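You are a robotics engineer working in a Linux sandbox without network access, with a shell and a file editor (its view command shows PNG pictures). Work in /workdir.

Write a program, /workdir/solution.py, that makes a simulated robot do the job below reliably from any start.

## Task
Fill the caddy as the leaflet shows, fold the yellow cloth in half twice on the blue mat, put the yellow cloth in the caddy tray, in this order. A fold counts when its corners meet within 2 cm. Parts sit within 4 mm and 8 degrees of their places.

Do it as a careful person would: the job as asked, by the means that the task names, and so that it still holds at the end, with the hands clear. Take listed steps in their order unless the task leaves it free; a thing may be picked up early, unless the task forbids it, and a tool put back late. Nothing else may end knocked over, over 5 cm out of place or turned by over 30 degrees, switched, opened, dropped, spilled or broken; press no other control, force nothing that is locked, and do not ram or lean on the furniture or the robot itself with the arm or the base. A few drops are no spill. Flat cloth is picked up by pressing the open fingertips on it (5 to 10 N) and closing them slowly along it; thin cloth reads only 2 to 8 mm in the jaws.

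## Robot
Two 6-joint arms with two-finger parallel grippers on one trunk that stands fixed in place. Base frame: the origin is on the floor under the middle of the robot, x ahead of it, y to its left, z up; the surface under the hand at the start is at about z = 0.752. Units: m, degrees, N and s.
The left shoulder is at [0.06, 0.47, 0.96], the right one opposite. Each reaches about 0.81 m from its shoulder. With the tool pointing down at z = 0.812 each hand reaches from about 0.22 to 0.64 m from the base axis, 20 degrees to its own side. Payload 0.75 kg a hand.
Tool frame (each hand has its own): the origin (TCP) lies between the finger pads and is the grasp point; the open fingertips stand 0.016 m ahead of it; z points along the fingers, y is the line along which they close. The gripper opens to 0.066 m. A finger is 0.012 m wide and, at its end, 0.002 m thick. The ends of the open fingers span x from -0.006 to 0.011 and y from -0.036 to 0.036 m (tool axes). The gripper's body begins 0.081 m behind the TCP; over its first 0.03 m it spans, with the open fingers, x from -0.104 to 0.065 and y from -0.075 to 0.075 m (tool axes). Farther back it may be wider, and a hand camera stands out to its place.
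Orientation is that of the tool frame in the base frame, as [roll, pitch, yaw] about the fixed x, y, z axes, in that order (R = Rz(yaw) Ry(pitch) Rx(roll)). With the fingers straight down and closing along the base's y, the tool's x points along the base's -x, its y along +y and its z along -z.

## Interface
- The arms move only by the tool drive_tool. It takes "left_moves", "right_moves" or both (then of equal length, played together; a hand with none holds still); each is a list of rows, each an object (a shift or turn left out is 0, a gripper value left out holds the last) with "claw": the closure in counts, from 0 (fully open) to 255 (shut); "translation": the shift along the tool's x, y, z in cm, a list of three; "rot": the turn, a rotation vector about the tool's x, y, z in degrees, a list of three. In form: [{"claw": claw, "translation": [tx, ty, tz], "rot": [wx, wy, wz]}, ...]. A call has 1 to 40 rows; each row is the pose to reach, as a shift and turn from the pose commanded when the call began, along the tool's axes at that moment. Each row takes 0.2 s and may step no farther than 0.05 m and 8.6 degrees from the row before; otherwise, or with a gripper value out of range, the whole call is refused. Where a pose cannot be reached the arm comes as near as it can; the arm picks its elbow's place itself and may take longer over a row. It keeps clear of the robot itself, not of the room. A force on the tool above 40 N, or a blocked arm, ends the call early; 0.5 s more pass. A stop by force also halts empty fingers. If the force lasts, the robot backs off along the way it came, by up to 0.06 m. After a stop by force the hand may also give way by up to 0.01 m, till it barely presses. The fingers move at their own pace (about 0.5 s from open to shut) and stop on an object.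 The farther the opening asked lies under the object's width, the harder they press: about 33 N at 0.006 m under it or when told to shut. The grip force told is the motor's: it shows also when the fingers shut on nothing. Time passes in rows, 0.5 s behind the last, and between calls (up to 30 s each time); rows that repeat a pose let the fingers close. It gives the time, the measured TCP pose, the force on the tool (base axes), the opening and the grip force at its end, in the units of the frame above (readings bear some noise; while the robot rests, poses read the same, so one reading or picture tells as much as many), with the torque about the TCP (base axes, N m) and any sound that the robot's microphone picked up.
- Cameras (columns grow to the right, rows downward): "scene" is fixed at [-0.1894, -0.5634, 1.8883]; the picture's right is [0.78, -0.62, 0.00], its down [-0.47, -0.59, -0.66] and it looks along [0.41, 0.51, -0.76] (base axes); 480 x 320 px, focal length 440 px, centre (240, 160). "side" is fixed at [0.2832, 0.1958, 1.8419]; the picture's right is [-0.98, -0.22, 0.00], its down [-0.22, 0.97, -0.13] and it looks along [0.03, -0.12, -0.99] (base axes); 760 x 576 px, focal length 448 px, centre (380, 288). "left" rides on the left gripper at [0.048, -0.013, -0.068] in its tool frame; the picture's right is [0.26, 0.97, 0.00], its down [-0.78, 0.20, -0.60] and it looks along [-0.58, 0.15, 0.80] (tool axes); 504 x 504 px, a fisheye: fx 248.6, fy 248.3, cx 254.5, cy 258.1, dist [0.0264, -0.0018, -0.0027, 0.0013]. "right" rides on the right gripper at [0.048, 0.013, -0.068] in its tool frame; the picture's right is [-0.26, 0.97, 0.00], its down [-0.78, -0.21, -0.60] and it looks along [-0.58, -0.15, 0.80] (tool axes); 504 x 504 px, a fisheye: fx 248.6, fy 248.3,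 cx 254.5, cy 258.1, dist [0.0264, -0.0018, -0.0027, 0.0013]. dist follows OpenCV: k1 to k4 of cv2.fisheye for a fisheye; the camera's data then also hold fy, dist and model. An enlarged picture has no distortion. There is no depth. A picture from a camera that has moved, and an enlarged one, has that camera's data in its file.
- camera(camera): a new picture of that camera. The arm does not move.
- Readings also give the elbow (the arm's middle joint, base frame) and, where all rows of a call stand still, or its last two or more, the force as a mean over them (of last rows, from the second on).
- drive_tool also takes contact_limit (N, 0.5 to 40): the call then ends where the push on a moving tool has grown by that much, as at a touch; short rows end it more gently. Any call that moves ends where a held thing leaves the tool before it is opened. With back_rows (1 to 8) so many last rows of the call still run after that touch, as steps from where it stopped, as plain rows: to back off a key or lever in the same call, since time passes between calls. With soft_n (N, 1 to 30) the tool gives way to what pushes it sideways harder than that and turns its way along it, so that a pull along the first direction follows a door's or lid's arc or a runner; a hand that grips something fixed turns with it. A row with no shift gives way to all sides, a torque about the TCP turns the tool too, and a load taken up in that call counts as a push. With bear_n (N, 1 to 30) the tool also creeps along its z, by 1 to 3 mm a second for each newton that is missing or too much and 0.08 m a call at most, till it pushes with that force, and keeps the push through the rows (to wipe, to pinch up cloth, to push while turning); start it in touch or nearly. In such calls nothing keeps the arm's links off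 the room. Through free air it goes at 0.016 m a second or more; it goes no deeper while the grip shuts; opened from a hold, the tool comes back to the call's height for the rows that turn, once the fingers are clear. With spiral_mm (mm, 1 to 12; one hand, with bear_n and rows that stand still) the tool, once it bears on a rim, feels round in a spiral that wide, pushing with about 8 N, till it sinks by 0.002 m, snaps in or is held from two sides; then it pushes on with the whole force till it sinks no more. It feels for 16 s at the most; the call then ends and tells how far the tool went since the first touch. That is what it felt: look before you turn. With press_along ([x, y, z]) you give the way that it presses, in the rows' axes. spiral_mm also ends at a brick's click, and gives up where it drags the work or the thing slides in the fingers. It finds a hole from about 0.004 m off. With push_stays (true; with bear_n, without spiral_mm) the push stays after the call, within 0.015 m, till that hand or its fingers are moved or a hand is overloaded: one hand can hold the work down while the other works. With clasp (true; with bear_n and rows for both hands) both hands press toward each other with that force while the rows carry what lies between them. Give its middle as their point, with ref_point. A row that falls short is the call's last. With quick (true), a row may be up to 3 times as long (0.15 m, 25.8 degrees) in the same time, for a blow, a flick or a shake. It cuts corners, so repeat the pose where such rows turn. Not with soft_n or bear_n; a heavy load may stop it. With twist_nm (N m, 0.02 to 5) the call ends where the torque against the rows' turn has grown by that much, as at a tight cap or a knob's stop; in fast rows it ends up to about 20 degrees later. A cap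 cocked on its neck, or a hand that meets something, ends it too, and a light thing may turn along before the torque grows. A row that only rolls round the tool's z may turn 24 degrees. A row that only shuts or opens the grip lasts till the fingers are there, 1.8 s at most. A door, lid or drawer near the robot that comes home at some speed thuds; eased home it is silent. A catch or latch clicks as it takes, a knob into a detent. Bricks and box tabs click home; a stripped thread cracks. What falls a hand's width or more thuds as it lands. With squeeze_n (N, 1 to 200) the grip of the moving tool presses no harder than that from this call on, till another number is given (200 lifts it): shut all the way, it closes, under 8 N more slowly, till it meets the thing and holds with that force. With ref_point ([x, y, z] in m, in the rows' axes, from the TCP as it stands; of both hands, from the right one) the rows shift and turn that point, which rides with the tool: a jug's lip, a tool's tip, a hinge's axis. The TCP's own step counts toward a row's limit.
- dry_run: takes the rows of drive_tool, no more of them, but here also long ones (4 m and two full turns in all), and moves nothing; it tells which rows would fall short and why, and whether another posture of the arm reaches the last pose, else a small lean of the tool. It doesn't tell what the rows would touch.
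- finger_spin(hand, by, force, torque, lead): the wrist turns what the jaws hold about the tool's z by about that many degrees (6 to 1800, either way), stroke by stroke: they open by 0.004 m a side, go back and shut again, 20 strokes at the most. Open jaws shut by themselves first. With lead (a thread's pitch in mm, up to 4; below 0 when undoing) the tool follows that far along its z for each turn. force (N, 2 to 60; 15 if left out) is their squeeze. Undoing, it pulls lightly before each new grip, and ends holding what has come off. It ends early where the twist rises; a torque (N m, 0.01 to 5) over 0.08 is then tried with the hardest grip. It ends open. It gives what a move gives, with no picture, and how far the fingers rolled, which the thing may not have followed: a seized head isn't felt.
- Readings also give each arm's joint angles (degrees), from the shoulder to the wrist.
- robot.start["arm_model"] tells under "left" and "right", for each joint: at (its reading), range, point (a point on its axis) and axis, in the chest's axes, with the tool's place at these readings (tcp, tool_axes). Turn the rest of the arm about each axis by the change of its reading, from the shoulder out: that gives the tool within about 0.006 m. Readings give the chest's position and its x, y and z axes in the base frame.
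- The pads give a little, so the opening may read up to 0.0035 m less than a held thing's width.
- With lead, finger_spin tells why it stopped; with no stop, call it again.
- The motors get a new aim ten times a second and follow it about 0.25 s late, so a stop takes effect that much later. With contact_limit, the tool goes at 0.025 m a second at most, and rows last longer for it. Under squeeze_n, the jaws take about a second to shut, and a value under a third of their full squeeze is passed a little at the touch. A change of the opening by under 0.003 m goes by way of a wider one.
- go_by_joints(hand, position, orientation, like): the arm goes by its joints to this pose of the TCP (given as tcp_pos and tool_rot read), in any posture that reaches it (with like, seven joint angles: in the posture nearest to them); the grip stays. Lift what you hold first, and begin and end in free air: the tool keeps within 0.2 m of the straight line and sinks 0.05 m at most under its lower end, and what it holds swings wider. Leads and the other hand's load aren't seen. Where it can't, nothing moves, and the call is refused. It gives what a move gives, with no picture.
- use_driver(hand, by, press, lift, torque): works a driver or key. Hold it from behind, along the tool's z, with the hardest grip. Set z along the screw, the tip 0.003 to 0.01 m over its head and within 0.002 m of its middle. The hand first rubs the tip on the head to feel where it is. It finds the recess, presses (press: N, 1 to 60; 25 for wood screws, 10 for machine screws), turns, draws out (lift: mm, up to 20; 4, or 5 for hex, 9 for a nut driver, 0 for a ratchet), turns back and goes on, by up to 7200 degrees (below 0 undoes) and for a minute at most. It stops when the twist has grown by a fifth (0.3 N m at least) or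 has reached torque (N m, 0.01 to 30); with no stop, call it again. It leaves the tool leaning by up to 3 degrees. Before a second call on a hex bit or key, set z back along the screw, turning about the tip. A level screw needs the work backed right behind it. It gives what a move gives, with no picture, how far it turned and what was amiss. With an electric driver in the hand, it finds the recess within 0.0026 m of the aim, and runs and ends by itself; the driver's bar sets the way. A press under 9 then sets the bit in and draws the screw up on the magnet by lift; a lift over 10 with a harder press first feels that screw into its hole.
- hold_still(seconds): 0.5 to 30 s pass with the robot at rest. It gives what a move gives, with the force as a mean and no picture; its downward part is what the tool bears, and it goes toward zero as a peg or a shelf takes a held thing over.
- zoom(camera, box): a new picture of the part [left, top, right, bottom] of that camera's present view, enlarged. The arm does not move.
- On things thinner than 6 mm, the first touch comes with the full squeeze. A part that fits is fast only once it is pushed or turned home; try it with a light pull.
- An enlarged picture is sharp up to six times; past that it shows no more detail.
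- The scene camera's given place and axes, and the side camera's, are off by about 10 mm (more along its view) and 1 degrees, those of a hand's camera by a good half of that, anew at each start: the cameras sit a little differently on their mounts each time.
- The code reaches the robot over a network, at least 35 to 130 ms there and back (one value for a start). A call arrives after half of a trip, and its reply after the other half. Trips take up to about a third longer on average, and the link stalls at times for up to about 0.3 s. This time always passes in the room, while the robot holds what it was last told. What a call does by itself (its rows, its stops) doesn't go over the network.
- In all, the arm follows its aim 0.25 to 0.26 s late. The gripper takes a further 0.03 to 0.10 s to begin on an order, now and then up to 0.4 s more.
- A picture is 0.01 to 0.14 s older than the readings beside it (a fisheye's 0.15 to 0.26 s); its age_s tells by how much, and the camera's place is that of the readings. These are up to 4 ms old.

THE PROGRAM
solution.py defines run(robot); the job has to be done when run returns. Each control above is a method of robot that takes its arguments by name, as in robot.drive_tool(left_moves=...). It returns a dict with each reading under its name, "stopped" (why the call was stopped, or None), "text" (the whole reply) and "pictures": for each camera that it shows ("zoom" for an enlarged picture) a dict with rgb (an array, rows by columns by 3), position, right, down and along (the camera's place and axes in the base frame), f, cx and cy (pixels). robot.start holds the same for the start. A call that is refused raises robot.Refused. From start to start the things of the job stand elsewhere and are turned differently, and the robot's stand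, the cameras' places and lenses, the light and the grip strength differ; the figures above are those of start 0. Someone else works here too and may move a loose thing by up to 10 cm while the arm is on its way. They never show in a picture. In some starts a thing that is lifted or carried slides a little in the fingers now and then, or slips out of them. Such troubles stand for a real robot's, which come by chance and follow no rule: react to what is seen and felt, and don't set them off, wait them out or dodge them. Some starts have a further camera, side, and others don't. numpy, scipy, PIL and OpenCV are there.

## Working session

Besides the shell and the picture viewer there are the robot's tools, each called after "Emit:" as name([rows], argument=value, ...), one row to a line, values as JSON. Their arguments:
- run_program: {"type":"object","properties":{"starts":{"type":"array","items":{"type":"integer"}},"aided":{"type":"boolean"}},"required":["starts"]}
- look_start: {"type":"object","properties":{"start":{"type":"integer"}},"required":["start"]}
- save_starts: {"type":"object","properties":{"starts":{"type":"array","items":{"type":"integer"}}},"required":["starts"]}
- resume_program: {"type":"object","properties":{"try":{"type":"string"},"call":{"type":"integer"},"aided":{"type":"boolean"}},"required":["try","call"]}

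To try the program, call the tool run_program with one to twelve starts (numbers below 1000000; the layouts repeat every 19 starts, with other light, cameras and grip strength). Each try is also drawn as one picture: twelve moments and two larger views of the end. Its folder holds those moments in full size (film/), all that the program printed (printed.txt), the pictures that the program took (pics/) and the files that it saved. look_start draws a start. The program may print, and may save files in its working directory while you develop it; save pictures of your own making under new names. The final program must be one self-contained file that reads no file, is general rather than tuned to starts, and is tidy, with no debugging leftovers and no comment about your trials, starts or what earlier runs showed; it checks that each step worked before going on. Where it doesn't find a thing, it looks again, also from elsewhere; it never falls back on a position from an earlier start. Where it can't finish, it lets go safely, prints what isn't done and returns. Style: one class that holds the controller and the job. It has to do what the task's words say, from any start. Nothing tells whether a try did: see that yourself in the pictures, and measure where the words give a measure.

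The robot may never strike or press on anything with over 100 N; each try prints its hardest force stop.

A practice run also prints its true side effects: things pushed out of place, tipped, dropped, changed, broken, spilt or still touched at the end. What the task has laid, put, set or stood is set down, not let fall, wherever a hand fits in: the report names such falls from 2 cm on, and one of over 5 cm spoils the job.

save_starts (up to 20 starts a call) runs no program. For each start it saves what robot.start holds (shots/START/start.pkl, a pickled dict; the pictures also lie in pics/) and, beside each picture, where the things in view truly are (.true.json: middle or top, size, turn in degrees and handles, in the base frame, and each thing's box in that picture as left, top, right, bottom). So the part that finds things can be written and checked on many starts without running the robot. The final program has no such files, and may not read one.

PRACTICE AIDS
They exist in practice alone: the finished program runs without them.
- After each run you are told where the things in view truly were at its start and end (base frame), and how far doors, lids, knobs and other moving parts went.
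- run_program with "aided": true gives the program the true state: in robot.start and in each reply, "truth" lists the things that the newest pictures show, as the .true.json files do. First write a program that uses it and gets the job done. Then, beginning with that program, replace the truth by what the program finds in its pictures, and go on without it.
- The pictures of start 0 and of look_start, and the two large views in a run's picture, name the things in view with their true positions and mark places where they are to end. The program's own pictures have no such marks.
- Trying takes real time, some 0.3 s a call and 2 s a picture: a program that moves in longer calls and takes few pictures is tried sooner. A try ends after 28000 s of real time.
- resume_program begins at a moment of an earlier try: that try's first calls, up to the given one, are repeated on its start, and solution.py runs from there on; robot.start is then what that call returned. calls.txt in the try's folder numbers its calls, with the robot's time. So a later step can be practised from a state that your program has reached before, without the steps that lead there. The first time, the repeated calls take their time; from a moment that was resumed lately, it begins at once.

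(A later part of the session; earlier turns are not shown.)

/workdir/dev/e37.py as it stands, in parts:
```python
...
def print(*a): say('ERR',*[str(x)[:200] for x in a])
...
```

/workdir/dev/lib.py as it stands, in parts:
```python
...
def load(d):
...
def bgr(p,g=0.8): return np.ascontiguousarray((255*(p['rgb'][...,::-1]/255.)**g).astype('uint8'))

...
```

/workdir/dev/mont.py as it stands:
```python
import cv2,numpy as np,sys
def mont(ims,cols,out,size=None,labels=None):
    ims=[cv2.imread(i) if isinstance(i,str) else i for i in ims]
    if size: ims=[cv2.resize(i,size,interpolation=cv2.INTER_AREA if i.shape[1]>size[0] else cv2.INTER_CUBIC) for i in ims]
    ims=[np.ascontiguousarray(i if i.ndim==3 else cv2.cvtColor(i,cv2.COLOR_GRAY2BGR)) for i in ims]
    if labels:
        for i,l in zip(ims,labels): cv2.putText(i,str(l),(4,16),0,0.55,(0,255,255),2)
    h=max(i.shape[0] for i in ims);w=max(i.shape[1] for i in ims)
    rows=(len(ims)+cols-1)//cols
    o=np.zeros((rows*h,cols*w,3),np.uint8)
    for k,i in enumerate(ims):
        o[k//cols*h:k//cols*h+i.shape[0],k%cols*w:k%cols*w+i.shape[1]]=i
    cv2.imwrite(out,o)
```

Emit:
run_program(starts=[260,261,262,263,264,265,266,267,268,269,270,271], aided=true)

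```text
start 260: the program ran to its end; ended at 878 s after 479 calls; force stops 0; side effects: none; picture: runs/047_start260/film.png
truly, at the start (base frame, m): screen mist bottle middle [0.331, 0.254, 0.806], turned 138.0 degrees; dusting brush middle [0.508, 0.267, 0.796], turned 159.0 degrees; swab box middle [0.498, 0.455, 0.79], turned 104.0 degrees; lens pen middle [0.394, 0.408, 0.796], turned -72.0 degrees; dropper bottle middle [0.303, 0.373, 0.793], turned 66.0 degrees; yellow cloth middle [0.566, 0.36, 0.768], its own corners [[0.461, 0.435, 0.751], [0.49, 0.326, 0.751], [0.638, 0.261, 0.751], [0.625, 0.441, 0.751]], 28% lying open; blue mat top [0.47, 0.04, 0.752], turned -90.0 degrees; caddy tray top [0.405, -0.27, 0.754], turned -90.0 degrees; cleaning caddy middle [0.433, -0.27, 0.767], turned -90.0 degrees
truly, at the end (base frame, m): screen mist bottle middle [0.534, -0.193, 0.81], turned 94.0 degrees; dusting brush middle [0.533, -0.237, 0.8], turned 158.0 degrees; swab box middle [0.532, -0.278, 0.794], turned 0.0 degrees; lens pen middle [0.532, -0.316, 0.8], turned -84.0 degrees; dropper bottle middle [0.532, -0.349, 0.797], turned 22.0 degrees; yellow cloth middle [0.473, 0.03, 0.759], its own corners [[0.519, -0.169, 0.756], [0.394, 0.075, 0.769], [0.44, 0.229, 0.765], [0.476, -0.034, 0.754]], 39% lying open; blue mat top [0.47, 0.04, 0.752], turned -90.0 degrees; caddy tray top [0.405, -0.27, 0.754], turned -90.0 degrees; cleaning caddy middle [0.433, -0.27, 0.767], turned -90.0 degrees; leaflet middle [0.833, 0.02, 0.883], turned -97.0 degrees

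start 261: the program ran to its end; ended at 905 s after 499 calls; force stops 0; side effects: none; picture: runs/047_start261/film.png
truly, at the start (base frame, m): screen mist bottle middle [0.414, 0.452, 0.806], turned 158.0 degrees; dusting brush middle [0.274, 0.271, 0.796], turned -173.0 degrees; swab box middle [0.436, 0.187, 0.792], turned 39.0 degrees; lens pen middle [0.461, 0.359, 0.796], turned -87.0 degrees; dropper bottle middle [0.318, 0.34, 0.793], turned 135.0 degrees; yellow cloth middle [0.582, 0.351, 0.767], its own corners [[0.47, 0.416, 0.751], [0.478, 0.311, 0.751], [0.663, 0.248, 0.751], [0.667, 0.454, 0.751]], 38% lying open; blue mat top [0.47, 0.04, 0.752], turned -90.0 degrees; caddy tray top [0.405, -0.27, 0.754], turned -90.0 degrees; cleaning caddy middle [0.433, -0.27, 0.767], turned -90.0 degrees
truly, at the end (base frame, m): screen mist bottle middle [0.532, -0.194, 0.81], turned 66.0 degrees; dusting brush middle [0.533, -0.238, 0.8], turned 171.0 degrees; swab box middle [0.534, -0.279, 0.794], turned 0.0 degrees; lens pen middle [0.534, -0.316, 0.8], turned -101.0 degrees; dropper bottle middle [0.534, -0.351, 0.797], turned 121.0 degrees; yellow cloth middle [0.422, 0.014, 0.768], its own corners [[0.442, -0.097, 0.756], [0.365, 0.055, 0.754], [0.347, 0.141, 0.753], [0.381, 0.012, 0.753]], 30% lying open; blue mat top [0.47, 0.04, 0.752], turned -90.0 degrees; caddy tray top [0.405, -0.27, 0.754], turned -90.0 degrees; cleaning caddy middle [0.433, -0.27, 0.767], turned -90.0 degrees; leaflet middle [0.802, -0.016, 0.883], turned -95.0 degrees

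start 262: the program ran to its end; ended at 788 s after 429 calls; force stops 0; side effects: none; picture: runs/047_start262/film.png
truly, at the start (base frame, m): screen mist bottle middle [0.462, 0.282, 0.806], turned -56.0 degrees; dusting brush middle [0.377, 0.288, 0.796], turned -118.0 degrees; swab box middle [0.307, 0.398, 0.79], turned -170.0 degrees; lens pen middle [0.401, 0.347, 0.796], turned -97.0 degrees; dropper bottle middle [0.45, 0.367, 0.793], turned -108.0 degrees; yellow cloth middle [0.582, 0.351, 0.767], its own corners [[0.47, 0.416, 0.751], [0.478, 0.312, 0.751], [0.663, 0.249, 0.751], [0.667, 0.454, 0.751]], 38% lying open; blue mat top [0.47, 0.04, 0.752], turned -90.0 degrees; caddy tray top [0.405, -0.27, 0.754], turned -90.0 degrees; cleaning caddy middle [0.433, -0.27, 0.767], turned -90.0 degrees
truly, at the end (base frame, m): screen mist bottle middle [0.532, -0.194, 0.81], turned -116.0 degrees; dusting brush middle [0.532, -0.236, 0.8], turned -110.0 degrees; swab box middle [0.532, -0.278, 0.794], turned 91.0 degrees; lens pen middle [0.531, -0.315, 0.8], turned -113.0 degrees; dropper bottle middle [0.531, -0.35, 0.797], turned -135.0 degrees; yellow cloth middle [0.443, 0.106, 0.761], its own corners [[0.417, -0.084, 0.778], [0.47, 0.153, 0.76], [0.452, 0.263, 0.764], [0.311, 0.173, 0.753]], 59% lying open; blue mat top [0.47, 0.04, 0.752], turned -90.0 degrees; caddy tray top [0.405, -0.269, 0.754], turned -90.0 degrees; cleaning caddy middle [0.433, -0.269, 0.767], turned -90.0 degrees

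start 263: the program ran to its end; ended at 817 s after 464 calls; force stops 0; side effects: none; picture: runs/047_start263/film.png
truly, at the start (base frame, m): screen mist bottle middle [0.283, 0.348, 0.806], turned -101.0 degrees; dusting brush middle [0.416, 0.439, 0.796], turned 74.0 degrees; swab box middle [0.348, 0.409, 0.79], turned 115.0 degrees; lens pen middle [0.417, 0.339, 0.796], turned -67.0 degrees; dropper bottle middle [0.428, 0.259, 0.793], turned 25.0 degrees; yellow cloth middle [0.582, 0.351, 0.767], its own corners [[0.47, 0.416, 0.751], [0.478, 0.311, 0.751], [0.663, 0.248, 0.751], [0.667, 0.454, 0.751]], 38% lying open; blue mat top [0.47, 0.04, 0.752], turned -90.0 degrees; caddy tray top [0.405, -0.27, 0.754], turned -90.0 degrees; cleaning caddy middle [0.433, -0.27, 0.767], turned -90.0 degrees
truly, at the end (base frame, m): screen mist bottle middle [0.533, -0.195, 0.81], turned -161.0 degrees; dusting brush middle [0.533, -0.237, 0.8], turned 12.0 degrees; swab box middle [0.532, -0.279, 0.794], turned 0.0 degrees; lens pen middle [0.534, -0.315, 0.8], turned -82.0 degrees; dropper bottle middle [0.534, -0.35, 0.797], turned 25.0 degrees; yellow cloth middle [0.409, 0.062, 0.774], its own corners [[0.322, 0.002, 0.754], [0.394, 0.141, 0.753], [0.36, 0.028, 0.76], [0.334, 0.016, 0.755]], 26% lying open; blue mat top [0.47, 0.04, 0.752], turned -90.0 degrees; caddy tray top [0.405, -0.27, 0.754], turned -90.0 degrees; cleaning caddy middle [0.433, -0.27, 0.767], turned -90.0 degrees; leaflet middle [0.826, 0.029, 0.883], turned -76.0 degrees

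start 264: the program ran to its end; ended at 840 s after 463 calls; force stops 0; side effects: none; picture: runs/047_start264/film.png
truly, at the start (base frame, m): screen mist bottle middle [0.468, 0.25, 0.806], turned 37.0 degrees; dusting brush middle [0.417, 0.419, 0.796], turned -74.0 degrees; swab box middle [0.405, 0.296, 0.79], turned -64.0 degrees; lens pen middle [0.269, 0.305, 0.796], turned -76.0 degrees; dropper bottle middle [0.401, 0.344, 0.793], turned -160.0 degrees; yellow cloth middle [0.582, 0.351, 0.767], its own corners [[0.47, 0.416, 0.751], [0.478, 0.311, 0.751], [0.663, 0.248, 0.751], [0.667, 0.454, 0.751]], 38% lying open; blue mat top [0.47, 0.04, 0.752], turned -90.0 degrees; caddy tray top [0.405, -0.27, 0.754], turned -90.0 degrees; cleaning caddy middle [0.433, -0.27, 0.767], turned -90.0 degrees
truly, at the end (base frame, m): screen mist bottle middle [0.532, -0.194, 0.81], turned -25.0 degrees; dusting brush middle [0.531, -0.237, 0.8], turned -120.0 degrees; swab box middle [0.531, -0.278, 0.794], turned -90.0 degrees; lens pen middle [0.531, -0.315, 0.8], turned -61.0 degrees; dropper bottle middle [0.531, -0.351, 0.797], turned 156.0 degrees; yellow cloth middle [0.496, 0.05, 0.765], its own corners [[0.568, 0.096, 0.76], [0.516, 0.175, 0.755], [0.456, -0.092, 0.754], [0.395, -0.029, 0.753]], 34% lying open; blue mat top [0.47, 0.04, 0.752], turned -90.0 degrees; caddy tray top [0.404, -0.27, 0.754], turned -90.0 degrees; cleaning caddy middle [0.432, -0.27, 0.767], turned -90.0 degrees; leaflet middle [0.783, -0.06, 0.883], turned -95.0 degrees

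start 265: the program ran to its end; ended at 844 s after 472 calls; force stops 0; side effects: none; picture: runs/047_start265/film.png
truly, at the start (base frame, m): screen mist bottle middle [0.467, 0.236, 0.808], turned 46.0 degrees; dusting brush middle [0.317, 0.398, 0.796], turned 86.0 degrees; swab box middle [0.29, 0.506, 0.79], turned 117.0 degrees; lens pen middle [0.34, 0.5, 0.796], turned -83.0 degrees; dropper bottle middle [0.372, 0.375, 0.793], turned -39.0 degrees; yellow cloth middle [0.508, 0.421, 0.769], its own corners [[0.396, 0.459, 0.757], [0.432, 0.383, 0.751], [0.561, 0.335, 0.751], [0.571, 0.525, 0.751]], 34% lying open; blue mat top [0.42, 0.09, 0.752], turned -90.0 degrees; caddy tray top [0.355, -0.22, 0.754], turned -90.0 degrees; cleaning caddy middle [0.383, -0.22, 0.767], turned -90.0 degrees
truly, at the end (base frame, m): screen mist bottle middle [0.481, -0.144, 0.81], turned -2.0 degrees; dusting brush middle [0.481, -0.188, 0.8], turned 39.0 degrees; swab box middle [0.482, -0.227, 0.794], turned -1.0 degrees; lens pen middle [0.482, -0.265, 0.8], turned -112.0 degrees; dropper bottle middle [0.482, -0.3, 0.797], turned -83.0 degrees; yellow cloth middle [0.427, 0.119, 0.765], its own corners [[0.307, 0.121, 0.753], [0.46, -0.032, 0.778], [0.35, 0.125, 0.756], [0.46, 0.289, 0.751]], 37% lying open; blue mat top [0.42, 0.09, 0.752], turned -90.0 degrees; caddy tray top [0.355, -0.22, 0.754], turned -90.0 degrees; cleaning caddy middle [0.383, -0.22, 0.767], turned -90.0 degrees; leaflet middle [0.793, 0.108, 0.883], turned -85.0 degrees

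start 266: the program ran to its end; ended at 821 s after 468 calls; force stops 0; side effects: none; picture: runs/047_start266/film.png
truly, at the start (base frame, m): screen mist bottle middle [0.328, 0.282, 0.806], turned -40.0 degrees; dusting brush middle [0.457, 0.287, 0.796], turned 64.0 degrees; swab box middle [0.379, 0.444, 0.79], turned 41.0 degrees; lens pen middle [0.291, 0.385, 0.796], turned -103.0 degrees; dropper bottle middle [0.282, 0.342, 0.793], turned -98.0 degrees; yellow cloth middle [0.582, 0.351, 0.767], its own corners [[0.47, 0.416, 0.751], [0.478, 0.311, 0.751], [0.663, 0.248, 0.751], [0.667, 0.454, 0.751]], 38% lying open; blue mat top [0.47, 0.04, 0.752], turned -90.0 degrees; caddy tray top [0.405, -0.27, 0.754], turned -90.0 degrees; cleaning caddy middle [0.433, -0.27, 0.767], turned -90.0 degrees
truly, at the end (base frame, m): screen mist bottle middle [0.534, -0.194, 0.81], turned -101.0 degrees; dusting brush middle [0.533, -0.236, 0.8], turned 33.0 degrees; swab box middle [0.532, -0.279, 0.794], turned -90.0 degrees; lens pen middle [0.532, -0.316, 0.8], turned -57.0 degrees; dropper bottle middle [0.532, -0.35, 0.797], turned -111.0 degrees; yellow cloth middle [0.452, 0.05, 0.756], its own corners [[0.333, -0.1, 0.753], [0.361, 0.183, 0.774], [0.474, 0.205, 0.761], [0.43, -0.068, 0.764]], 65% lying open; blue mat top [0.47, 0.04, 0.752], turned -90.0 degrees; caddy tray top [0.405, -0.27, 0.754], turned -90.0 degrees; cleaning caddy middle [0.433, -0.27, 0.767], turned -90.0 degrees; leaflet middle [0.843, 0.029, 0.883], turned -97.0 degrees

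start 267: the program ran to its end; ended at 856 s after 489 calls; force stops 0; side effects: none; picture: runs/047_start267/film.png
truly, at the start (base frame, m): screen mist bottle middle [0.451, 0.296, 0.806], turned -11.0 degrees; dusting brush middle [0.399, 0.148, 0.798], turned -103.0 degrees; swab box middle [0.361, 0.344, 0.79], turned 110.0 degrees; lens pen middle [0.292, 0.3, 0.796], turned -77.0 degrees; dropper bottle middle [0.359, 0.263, 0.793], turned -81.0 degrees; yellow cloth middle [0.555, 0.356, 0.767], its own corners [[0.454, 0.421, 0.751], [0.464, 0.313, 0.751], [0.621, 0.26, 0.751], [0.624, 0.382, 0.805]], 30% lying open; blue mat top [0.47, 0.04, 0.752], turned -90.0 degrees; caddy tray top [0.405, -0.27, 0.754], turned -90.0 degrees; cleaning caddy middle [0.433, -0.27, 0.767], turned -90.0 degrees
truly, at the end (base frame, m): screen mist bottle middle [0.532, -0.194, 0.81], turned -70.0 degrees; dusting brush middle [0.533, -0.238, 0.8], turned -119.0 degrees; swab box middle [0.532, -0.279, 0.794], turned 0.0 degrees; lens pen middle [0.532, -0.315, 0.8], turned -91.0 degrees; dropper bottle middle [0.532, -0.351, 0.797], turned -96.0 degrees; yellow cloth middle [0.402, 0.03, 0.772], its own corners [[0.371, -0.002, 0.755], [0.359, 0.085, 0.791], [0.374, 0.117, 0.753], [0.409, 0.012, 0.759]], 22% lying open; blue mat top [0.47, 0.04, 0.752], turned -90.0 degrees; caddy tray top [0.405, -0.27, 0.754], turned -90.0 degrees; cleaning caddy middle [0.433, -0.27, 0.767], turned -90.0 degrees; leaflet middle [0.831, 0.109, 0.883], turned -92.0 degrees

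start 268: the program ran to its end; ended at 794 s after 441 calls; force stops 0; side effects: none; picture: runs/047_start268/film.png
truly, at the start (base frame, m): screen mist bottle middle [0.309, 0.08, 0.808], turned -50.0 degrees; dusting brush middle [0.448, 0.271, 0.796], turned 77.0 degrees; swab box middle [0.318, 0.345, 0.79], turned -116.0 degrees; lens pen middle [0.498, 0.448, 0.796], turned -114.0 degrees; dropper bottle middle [0.386, 0.315, 0.793], turned 125.0 degrees; yellow cloth middle [0.582, 0.351, 0.767], its own corners [[0.47, 0.416, 0.751], [0.478, 0.312, 0.751], [0.663, 0.249, 0.751], [0.667, 0.454, 0.751]], 38% lying open; blue mat top [0.47, 0.04, 0.752], turned -90.0 degrees; caddy tray top [0.405, -0.27, 0.754], turned -90.0 degrees; cleaning caddy middle [0.433, -0.27, 0.767], turned -90.0 degrees
truly, at the end (base frame, m): screen mist bottle middle [0.533, -0.194, 0.81], turned -80.0 degrees; dusting brush middle [0.534, -0.236, 0.8], turned 62.0 degrees; swab box middle [0.534, -0.277, 0.794], turned -180.0 degrees; lens pen middle [0.532, -0.315, 0.8], turned -147.0 degrees; dropper bottle middle [0.532, -0.35, 0.797], turned 96.0 degrees; yellow cloth middle [0.373, 0.128, 0.767], its own corners [[0.442, 0.134, 0.753], [0.409, 0.075, 0.757], [0.327, 0.0, 0.765], [0.373, 0.031, 0.759]], 29% lying open; blue mat top [0.47, 0.04, 0.752], turned -90.0 degrees; caddy tray top [0.405, -0.27, 0.754], turned -90.0 degrees; cleaning caddy middle [0.433, -0.27, 0.767], turned -90.0 degrees; leaflet middle [0.796, -0.008, 0.883], turned -87.0 degrees

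start 269: the program ran to its end; ended at 859 s after 492 calls; force stops 0; side effects: none; picture: runs/047_start269/film.png
truly, at the start (base frame, m): screen mist bottle middle [0.319, 0.275, 0.806], turned 108.0 degrees; dusting brush middle [0.279, 0.461, 0.796], turned -12.0 degrees; swab box middle [0.307, 0.341, 0.79], turned 126.0 degrees; lens pen middle [0.363, 0.424, 0.796], turned -70.0 degrees; dropper bottle middle [0.374, 0.321, 0.793], turned -69.0 degrees; yellow cloth middle [0.585, 0.385, 0.767], its own corners [[0.476, 0.426, 0.757], [0.505, 0.346, 0.751], [0.647, 0.309, 0.751], [0.627, 0.471, 0.769]], 32% lying open; blue mat top [0.47, 0.04, 0.752], turned -90.0 degrees; caddy tray top [0.405, -0.27, 0.754], turned -90.0 degrees; cleaning caddy middle [0.433, -0.27, 0.767], turned -90.0 degrees
truly, at the end (base frame, m): screen mist bottle middle [0.532, -0.193, 0.81], turned 62.0 degrees; dusting brush middle [0.534, -0.238, 0.8], turned -58.0 degrees; swab box middle [0.534, -0.279, 0.794], turned 90.0 degrees; lens pen middle [0.533, -0.316, 0.8], turned -83.0 degrees; dropper bottle middle [0.532, -0.351, 0.797], turned -83.0 degrees; yellow cloth middle [0.488, 0.125, 0.765], its own corners [[0.491, -0.027, 0.758], [0.423, 0.167, 0.754], [0.489, 0.125, 0.756], [0.421, 0.087, 0.763]], 25% lying open; blue mat top [0.47, 0.04, 0.752], turned -90.0 degrees; caddy tray top [0.405, -0.27, 0.754], turned -90.0 degrees; cleaning caddy middle [0.433, -0.27, 0.767], turned -90.0 degrees; leaflet middle [0.82, -0.065, 0.883], turned -77.0 degrees

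start 270: the program ran to its end; ended at 810 s after 467 calls; force stops 0; side effects: none; picture: runs/047_start270/film.png
truly, at the start (base frame, m): screen mist bottle middle [0.397, 0.139, 0.808], turned -129.0 degrees; dusting brush middle [0.408, 0.43, 0.796], turned 9.0 degrees; swab box middle [0.342, 0.28, 0.79], turned -170.0 degrees; lens pen middle [0.348, 0.427, 0.796], turned -99.0 degrees; dropper bottle middle [0.309, 0.351, 0.793], turned 77.0 degrees; yellow cloth middle [0.568, 0.377, 0.768], its own corners [[0.455, 0.386, 0.757], [0.493, 0.346, 0.751], [0.642, 0.327, 0.751], [0.588, 0.479, 0.774]], 28% lying open; blue mat top [0.47, 0.04, 0.752], turned -90.0 degrees; caddy tray top [0.405, -0.27, 0.754], turned -90.0 degrees; cleaning caddy middle [0.433, -0.27, 0.767], turned -90.0 degrees
truly, at the end (base frame, m): screen mist bottle middle [0.532, -0.194, 0.81], turned -174.0 degrees; dusting brush middle [0.531, -0.238, 0.8], turned -53.0 degrees; swab box middle [0.533, -0.279, 0.794], turned 90.0 degrees; lens pen middle [0.531, -0.316, 0.8], turned -113.0 degrees; dropper bottle middle [0.531, -0.351, 0.797], turned 47.0 degrees; yellow cloth middle [0.449, 0.067, 0.755], its own corners [[0.329, 0.215, 0.758], [0.345, -0.058, 0.773], [0.514, -0.086, 0.766], [0.528, 0.194, 0.763]], 67% lying open; blue mat top [0.47, 0.04, 0.752], turned -90.0 degrees; caddy tray top [0.404, -0.271, 0.754], turned -90.0 degrees; cleaning caddy middle [0.432, -0.271, 0.767], turned -90.0 degrees; leaflet middle [0.809, -0.028, 0.883], turned -98.0 degrees

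start 271: the program ran to its end; ended at 983 s after 538 calls; force stops 0; side effects: none; picture: runs/047_start271/film.png
truly, at the start (base frame, m): screen mist bottle middle [0.352, 0.346, 0.806], turned 40.0 degrees; dusting brush middle [0.432, 0.201, 0.798], turned 20.0 degrees; swab box middle [0.32, 0.443, 0.79], turned 56.0 degrees; lens pen middle [0.459, 0.452, 0.796], turned -94.0 degrees; dropper bottle middle [0.412, 0.281, 0.793], turned 120.0 degrees; yellow cloth middle [0.546, 0.358, 0.771], its own corners [[0.448, 0.422, 0.761], [0.464, 0.307, 0.751], [0.607, 0.245, 0.751], [0.543, 0.381, 0.806]], 27% lying open; blue mat top [0.47, 0.04, 0.752], turned -90.0 degrees; caddy tray top [0.405, -0.27, 0.754], turned -90.0 degrees; cleaning caddy middle [0.433, -0.27, 0.767], turned -90.0 degrees
truly, at the end (base frame, m): screen mist bottle middle [0.533, -0.194, 0.81], turned -19.0 degrees; dusting brush middle [0.532, -0.237, 0.8], turned 3.0 degrees; swab box middle [0.532, -0.278, 0.794], turned -1.0 degrees; lens pen middle [0.532, -0.316, 0.8], turned -123.0 degrees; dropper bottle middle [0.532, -0.351, 0.797], turned 106.0 degrees; yellow cloth middle [0.426, -0.005, 0.77], its own corners [[0.378, -0.028, 0.759], [0.407, -0.029, 0.755], [0.351, 0.019, 0.753], [0.365, 0.124, 0.753]], 31% lying open; blue mat top [0.47, 0.04, 0.752], turned -90.0 degrees; caddy tray top [0.405, -0.27, 0.754], turned -90.0 degrees; cleaning caddy middle [0.433, -0.27, 0.767], turned -90.0 degrees; leaflet middle [0.818, 0.145, 0.883], turned -89.0 degrees
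```

```bash
cd /workdir; for d in runs/047_*; do grep -h "VARIANT\|fold_once ->\|folded ->\|even_corner\|ERR\|REL fold_again\|fetch\|scoop right.*0.02[78], 0.00\|Error\|hanging" $d/out.txt | grep -v TimeoutError | sed 's/\/workdir[^ ]*//; s/ p[0-9]*$//' | cut -c1-150; done
```

```text
VARIANT 260  two 0.05 0.002 dl sl ml dh four 0.004
 504.7 fold_once -> (False, [([-122, 121], 104), ([-108, -168], 96)], 'held', [93, 139], [4.7, 0.4])
 558.4 fold_once -> (False, [([-138, 177], 96), ([-145, -95], 141)], 'held', [103, 94], [0.4, 1.2])
 619.4 fold_once -> (True, [([-154, 123], 109), ([-140, -153], 101)], 'held', [96, 132], [0.9, 0.4])
 630.4 folded -> (False, [292.0, 121.0, 309.0, 115.0], 25.1)
 662.7 fetch -> None
 690.0 hanging_length -> 370
 812.6 fold_once -> (False, [([19, 196], 94), ([44, -172], 64)], 'held', [164, 113], [8.3, 5.3])
 877.9 fold_once -> (False, [([20, 121], 88), ([25, -213], 37)], 'held', [66, 136], [2.2, 3.1])
VARIANT 261  two 0.062 0.002 dl sl ml dh four 0.0055
 527.2 fold_once -> (False, [([13, 221], 108), ([21, -94], 65)], 'held', [172, 103], [3.7, 1.9])
 594.2 fold_once -> (False, [([-41, 102], 57), ([20, -120], 147)], 'held', [103, 106], [4.6, 3.3])
 621.3 hanging_length -> 299
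 753.3 fold_once -> (True, [([-147, 140], 104), ([-133, -142], 126)], 'held', [108, 108], [0.1, 0.7])
 767.5 even_corner left -> 4
 794.9 even_corner right -> 5
 794.9 folded -> (True, [301.0, 144.0, 298.0, 142.0], 2.5)
 811.0 scoop right -> (True, [-78.0, -150.0], 90, 'tilt', 4, 0.0021, 23.2, 'slip', [-1, -1, 3, 3, 0, -1], (0.027, 0.002))
REL fold_again L (-16,-55,8) R (-87,188,0)
 885.0 folded -> (False, [209.0, 73.0, 185.0, 135.0], 23.9)
 904.5 fetch -> None
VARIANT 262  two 0.038 0.0028 dl sl ml dh four 0.004
 459.2 fold_once -> (False, [([-8, 212], 105), ([-90, -62], 97)], 'held', [143, 101], [4.9, 0.4])
 515.6 fold_once -> (False, [([-134, 174], 102), ([-147, -110], 133)], 'held', [104, 96], [0.4, 1.0])
 577.2 fold_once -> (True, [([-156, 135], 105), ([-141, -146], 101)], 'held', [98, 125], [0.6, 0.2])
 591.2 even_corner left -> 7
 597.5 even_corner right -> 6
 597.5 folded -> (True, [289.0, 141.0, 309.0, 142.0], 6.8)
 612.3 scoop right -> (True, [-108.0, -150.0], 89, 'tilt', 6, 0.002, 23.3, 'slip', [2, 1, 0, 1, 1, 0], (0.027, 0.0028))
REL fold_again (-22,-13,-1) (-23,-1,9) (-12,-29,26) max 40
 678.8 folded -> (False, [142.0, 154.0, 126.0, 160.0], 18.2)
 698.1 fetch -> None
 719.6 hanging_length -> 295
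VARIANT 263  two 0.05 0.0028 dh sh sl dl four 0.0055
 488.7 fold_once -> (False, [([-66, 191], 105), ([-107, -95], 95)], 'held', [111, 102], [5.4, 0.4])
 555.2 fold_once -> (True, [([-147, 164], 96), ([-147, -118], 130)], 'held', [104, 95], [0.4, 0.9])
 569.3 even_corner left -> 9
 575.6 even_corner right -> 6
 575.6 folded -> (True, [299.0, 135.0, 298.0, 140.0], 5.4)
 589.8 scoop right -> (True, [-100.0, -126.0], 87, 'tilt', 6, 0.0025, 28.0, 'slip', [2, 0, -2, 1, 1, 1], (0.027, 0.0028))
REL fold_again (-7,-18,-2) (0,20,-4) (-8,-2,8) max 38
 722.6 even_corner left -> 15
 722.6 folded -> (True, [160.0, 152.0, 154.0, 125.0], 0.0)
 796.9 even_corner right -> 16
 796.9 folded -> (False, [161.0, 141.0, 158.0, 127.0], 0.0)
 817.1 fetch -> None
VARIANT 264  two 0.062 0.002 dh sh sl dl four 0.004
 472.9 fold_once -> (False, [([-3, 208], 107), ([-59, -74], 36)], 'held', [167, 102], [3.7, 2.5])
 540.7 fold_once -> (True, [([-146, 156], 111), ([-153, -118], 115)], 'held', [103, 94], [0.4, 0.6])
 554.6 even_corner left -> 10
 561.1 even_corner right -> 8
 561.1 folded -> (True, [278.0, 141.0, 299.0, 144.0], 5.2)
 578.7 scoop right -> (True, [-92.0, -122.0], 87, 'tilt', 4, 0.0024, 25.5, 'slip', [0, 0, 2, 2, -1, -1], (0.027, 0.002))
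REL fold_again (-5,-25,0) (20,36,31) (5,15,5) max 72
 650.7 folded -> (False, [177.0, 154.0, 117.0, 127.0], 15.6)
 671.1 fetch -> None
 704.3 hanging_length -> 376
 839.5 fold_once -> (False, [([29, 127], 65), ([-71, -73], 106)], 'held', [182, 135], [4.5, 3.8])
VARIANT 265  two 0.038 0.002 dh sh sl dl four 0.0055
 487.9 fold_once -> (False, [([-46, 180], 104), ([-107, -100], 101)], 'held', [148, 111], [5.5, 0.2])
 551.9 fold_once -> (True, [([-155, 153], 90), ([-147, -134], 103)], 'held', [102, 95], [0.4, 0.6])
 565.7 even_corner left -> 5
 572.1 even_corner right -> 7
 572.1 folded -> (True, [289.0, 124.0, 297.0, 139.0], 12.8)
 590.3 scoop right -> (True, [-112.0, -136.0], 91, 'tilt', 5, 0.0027, 22.8, 'slip', [-2, -2, -1, 0, -3, -3], (0.027, 0.002))
REL fold_again (-3,-25,0) (4,22,15) (6,8,25) max 49
 659.4 folded -> (False, [160.0, 148.0, 129.0, 137.0], 14.8)
 686.7 fetch -> None
 709.4 hanging_length -> 210
ERR a corner of the cloth could not be taken
 804.6 hanging_length -> 294
VARIANT 266  two 0.05 0.0028 sl dh dl ml four 0.004
 450.7 fold_once -> (False, [([-39, 208], 104), ([-101, -69], 64)], 'held', [167, 102], [3.6, 1.5])
 515.4 fold_once -> (True, [([-150, 146], 92), ([-142, -137], 118)], 'held', [105, 95], [0.4, 0.5])
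 529.2 even_corner left -> 9
 552.9 even_corner right -> 6
 552.9 folded -> (True, [292.0, 147.0, 303.0, 134.0], 11.1)
 569.5 scoop right -> (True, [-97.0, -142.0], 91, 'tilt', 4, 0.003, 3.6, 'slip', [4, 1, 1, 2, -2, -2], (0.027, 0.0028))
REL fold_again (-15,-31,-1) (2,43,-1) (39,-12,21) max 75
 645.0 folded -> (False, [173.0, 150.0, 121.0, 135.0], 17.5)
 665.0 fetch -> None
 698.0 hanging_length -> 393
 820.6 fold_once -> (False, [([-121, 136], 111), ([-135, -138], 101)], 'held', [109, 122], [1.9, 0.6])
VARIANT 267  two 0.062 0.0028 sl dh dl ml four 0.0055
ERR a corner of the cloth could not be taken
 485.1 hanging_length -> 400
 608.4 fold_once -> (False, [([-60, 140], 91), ([-76, -88], 106)], 'held', [114, 104], [4.6, 3.4])
 666.3 fold_once -> (False, [([-144, 150], 98), ([-142, -137], 98)], 'held', [94, 104], [3.3, 0.3])
 728.9 fold_once -> (True, [([-140, 172], 113), ([-148, -111], 96)], 'held', [94, 98], [0.4, 0.4])
 742.6 even_corner left -> 11
 749.0 even_corner right -> 6
 749.0 folded -> (True, [286.0, 140.0, 296.0, 142.0], 7.2)
 763.4 scoop right -> (True, [-89.0, -119.0], 86, 'tilt', 6, 0.0025, 33.1, 'slip', [2, 4, -3, 1, 0, 0], (0.027, 0.0028))
REL fold_again (0,-24,3) (4,2,6) (47,-34,11) max 59
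 836.5 folded -> (False, [142.0, 147.0, 132.0, 138.0], 17.4)
 856.4 fetch -> None
VARIANT 268  two 0.038 0.002 sl dh dl ml four 0.004
 441.6 fold_once -> (False, [([-24, 199], 105), ([-68, -60], 84)], 'held', [168, 114], [3.8, 1.3])
 499.6 fold_once -> (False, [([-145, 168], 102), ([-152, -121], 108)], 'held', [104, 94], [1.2, 0.3])
 561.9 fold_once -> (True, [([-153, 141], 115), ([-140, -145], 104)], 'held', [95, 102], [0.4, 0.3])
 575.8 even_corner left -> 7
 600.0 even_corner right -> 6
 600.0 folded -> (True, [291.0, 141.0, 295.0, 138.0], 4.5)
 616.2 scoop right -> (True, [-102.0, -146.0], 91, 'tilt', 4, 0.0018, 33.2, 'slip', [-2, -2, 4, 3, 3, 1], (0.027, 0.002))
REL fold_again L (-11,-13,10) R (2,-2,0)
 647.4 even_corner left -> 7
 653.9 even_corner right -> 5
 653.9 folded -> (True, [281.0, 127.0, 301.0, 148.0], 8.2)
 669.7 scoop right -> (True, [-91.0, -142.0], 89, 'tilt', 4, 0.0028, 33.9, 'slip', [1, 1, -2, 1, 0, 0], (0.028, 0.0027))
REL fold_again (-4,-6,3) (0,17,10) (0,10,15) max 24
 741.4 folded -> (False, [153.0, 146.0, 159.0, 121.0], 16.0)
 760.3 fetch -> None
 784.2 hanging_length -> 266
VARIANT 269  two 0.05 0.002 ml dl sh dh four 0.0055
 485.9 fold_once -> (False, [([-86, 172], 105), ([-115, -116], 98)], 'held', [91, 112], [8.4, 0.3])
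 544.7 fold_once -> (True, [([-139, 165], 110), ([-147, -118], 96)], 'held', [104, 96], [0.4, 0.4])
 571.9 even_corner left -> 8
 578.3 even_corner right -> 5
 578.3 folded -> (True, [285.0, 142.0, 298.0, 140.0], 7.1)
 595.3 scoop right -> (True, [-100.0, -122.0], 88, 'tilt', 4, 0.0017, 32.8, 'slip', [-1, -2, -1, 2, -1, -1], (0.027, 0.002))
REL fold_again L (6,0,2) R (-11,2,0)
 609.9 even_corner left -> 8
 616.3 even_corner right -> 3
 616.3 folded -> (True, [283.0, 130.0, 298.0, 142.0], 7.0)
 634.7 scoop right -> (True, [-90.0, -119.0], 87, 'tilt', 6, 0.0022, 32.9, 'slip', [0, 3, -3, -4, -3, -3], (0.028, 0.0027))
REL fold_again (4,-7,1) (-5,18,21) (37,-4,20) max 47
 731.0 even_corner left -> 999
 731.0 folded -> (False, [153.0, 149.0, 159.0, 141.0], 0.0)
 751.4 fetch -> None
 786.8 hanging_length -> 194
 858.6 fold_once -> (False, [([-40, 129], 121), ([9, -68], 12)], 'held', [147, 60], [12.6, 5.0])
VARIANT 270  two 0.062 0.0028 ml dl sh dh four 0.004
 456.1 fold_once -> (False, [([-101, 107], 104), ([-46, -178], 99)], 'held', [155, 143], [10.5, 0.4])
 517.9 fold_once -> (True, [([-141, 173], 91), ([-154, -99], 88)], 'held', [107, 94], [0.5, 0.7])
 531.5 even_corner left -> 11
 537.8 even_corner right -> 9
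 537.8 folded -> (True, [292.0, 145.0, 299.0, 132.0], 11.5)
 552.9 scoop right -> (True, [-98.0, -115.0], 82, 'tilt', 5, 0.002, 31.5, 'slip', [2, 0, -1, 1, 0, -1], (0.027, 0.0028))
REL fold_again (3,-11,2) (2,18,13) (30,-10,27) max 42
 628.6 folded -> (False, [157.0, 143.0, 156.0, 141.0], 4.1)
 657.4 fetch -> None
 679.5 hanging_length -> 331
 810.4 fold_once -> (False, [([-143, 172], 92), ([-136, -94], 134)], 'held', [127, 110], [3.6, 1.1])
VARIANT 271  two 0.038 0.0028 ml dl sh dh four 0.0055
 452.8 fold_once -> (False, [([-3, 211], 105), ([20, -113], 45)], 'held', [173, 118], [3.4, 2.6])
 517.2 fold_once -> (True, [([-132, 177], 95), ([-150, -103], 109)], 'held', [103, 96], [0.4, 0.4])
 528.3 folded -> (False, [300.0, 126.0, 305.0, 114.0], 16.7)
 546.9 fetch -> None
 568.6 hanging_length -> 306
ERR the hands would meet
 701.8 hanging_length -> 325
 824.2 fold_once -> (True, [([-134, 177], 107), ([-152, -101], 99)], 'held', [135, 89], [1.0, 0.3])
 837.9 even_corner left -> 8
 844.1 even_corner right -> 6
 844.1 folded -> (True, [294.0, 143.0, 302.0, 137.0], 5.2)
 859.8 scoop right -> (True, [-118.0, -113.0], 83, 'tilt', 6, 0.0027, 33.1, 'slip', [0, -1, -2, 2, 1, 0], (0.027, 0.0028))
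REL fold_again (-2,-10,4) (9,23,0) (2,-5,13) max 35
 965.8 even_corner left -> 24
 965.8 folded -> (False, [160.0, 141.0, 151.0, 130.0], 1.2)
 983.3 fetch -> None
```

```bash
cd /workdir && cat dev/t1.py
```

```text
from lib import *
import re
ims=[];lab=[]
for d in sorted(glob.glob(f'runs/{int(sys.argv[1]):03d}_*')):
    T=open(d+'/out.txt').read();M=list(re.finditer(r'peek trial -> 0 p(\d+) TRIAL (.*)\n(REL.*)',T))
    if not M: continue
    L=pickle.load(open(d+'/log.pkl','rb'))
    for m in M:
        p=L['pics'][int(m[1])];im=bgr(p,0.7);n=im.shape[0];ims.append(im[n//8:-n//8,n//8:-n//8]);lab.append('%s %s'%(d[-3:],p['label']));print(d[-3:],m[2],m[3][11:])
mont(ims,8,'v/a.png',size=(245,245),labels=lab)
```

```bash
cd /workdir && cat > dev/t2.py <<'E'
from lib import *
import re
ims=[];lab=[]
for d in sorted(glob.glob(f'runs/{int(sys.argv[1]):03d}_*')):
    T=open(d+'/out.txt').read();M=[m for m in re.finditer(r'peek trial -> 0 p(\d+) TRIAL (.*)\n(REL.*)',T) if re.search(sys.argv[2],m[2])]
    if not M or len(sys.argv)>4 and d[-3:] not in sys.argv[4:]: continue
    L=pickle.load(open(d+'/log.pkl','rb'));w=re.search(r'two (\S+)',T)[1]
    for m in M:
        p=L['pics'][int(m[1])];im=bgr(p,0.7);n=im.shape[0];ims.append(im[n//8:-n//8,n//8:-n//8]);lab.append('%s %s %s'%(d[-3:],p['label'],w[2:]))
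        if 'end' in m[2]: print(d[-3:],w,m[2],m[3][11:])
c=int(sys.argv[3]);mont(ims,c,'v/a.png',size=(1960//c,1960//c),labels=lab)
E
python3 dev/t2.py 47 end 8
```

```text
261 0.062 dl end L (-11,-40,9) R (-57,199,-7)
261 0.062 sl end L (-16,-52,9) R (-79,186,4)
261 0.062 ml end L (-16,-53,9) R (-84,184,17)
261 0.062 dh end L (-16,-55,9) R (-88,180,12)
262 0.038 dl end (-21,-15,6) (-10,-45,22) (-7,-36,23) max 51
262 0.038 sl end (-22,-15,7) (-9,-40,28) (-5,-32,29) max 49
262 0.038 ml end (-22,-14,7) (-9,-39,29) (-5,-33,29) max 49
262 0.038 dh end (-22,-14,6) (-8,-37,29) (0,-38,25) max 47
263 0.05 dh end (-5,-15,7) (-2,-2,24) (5,-19,21) max 28
263 0.05 sh end (-5,-15,6) (3,9,26) (9,-14,31) max 35
263 0.05 sl end (-5,-14,5) (6,12,24) (9,-10,23) max 34
263 0.05 dl end (-6,-18,4) (3,11,24) (10,-9,28) max 36
264 0.062 dh end (-6,-25,0) (15,-6,34) (4,-24,35) max 44
264 0.062 sh end (-5,-25,0) (18,7,36) (7,-8,40) max 53
264 0.062 sl end (-5,-25,0) (32,19,34) (8,6,7) max 66
264 0.062 dl end (-5,-25,0) (9,4,35) (6,-4,41) max 47
265 0.038 dh end (-3,-25,0) (7,-17,32) (20,-40,17) max 47
265 0.038 sh end (-5,-25,0) (5,-9,28) (21,-30,16) max 40
265 0.038 sl end (-4,-24,0) (4,-8,24) (7,-23,25) max 34
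265 0.038 dl end (-3,-25,0) (3,-8,23) (9,-24,27) max 37
266 0.05 sl end (-15,-23,-2) (25,-37,48) (10,-31,20) max 65
266 0.05 dh end (-15,-26,-2) (32,-20,49) (46,-28,12) max 69
266 0.05 dl end (-15,-31,-2) (30,-20,48) (45,-26,14) max 68
266 0.05 ml end (-15,-31,-2) (27,-15,49) (41,-24,15) max 68
267 0.062 sl end (0,-22,3) (10,-3,19) (18,-28,37) max 49
267 0.062 dh end (0,-26,2) (1,-23,14) (23,-40,29) max 54
267 0.062 dl end (-1,-26,2) (5,-16,9) (42,-46,12) max 63
267 0.062 ml end (0,-25,3) (2,-3,14) (43,-45,9) max 62
268 0.038 sl end (-1,-1,8) (7,-27,33) (10,-25,25) max 43
268 0.038 dh end (-4,-7,8) (10,-27,32) (10,-23,23) max 43
268 0.038 dl end (-3,-6,8) (12,-25,31) (12,-23,24) max 41
268 0.038 ml end (-3,-6,8) (12,-26,34) (13,-25,27) max 44
269 0.05 ml end (3,-3,1) (6,1,39) (28,-51,11) max 63
269 0.05 dl end (3,-6,2) (-4,-14,34) (40,-16,11) max 49
269 0.05 sh end (4,-5,1) (0,6,38) (38,-17,6) max 54
269 0.05 dh end (4,-7,1) (-5,-13,35) (39,-17,9) max 51
270 0.062 ml end (3,-6,2) (5,-14,36) (39,-47,24) max 65
270 0.062 dl end (3,-11,2) (5,6,27) (35,-33,30) max 56
270 0.062 sh end (4,-11,2) (3,7,27) (31,-20,30) max 47
270 0.062 dh end (3,-11,2) (7,8,30) (38,-28,27) max 54
271 0.038 ml end (1,-13,12) (35,-8,24) (13,-28,32) max 44
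271 0.038 dl end (1,-12,11) (34,2,27) (15,-20,28) max 43
271 0.038 sh end (-2,-10,3) (11,5,29) (14,-21,30) max 39
271 0.038 dh end (-2,-10,4) (11,1,31) (14,-22,26) max 36
```

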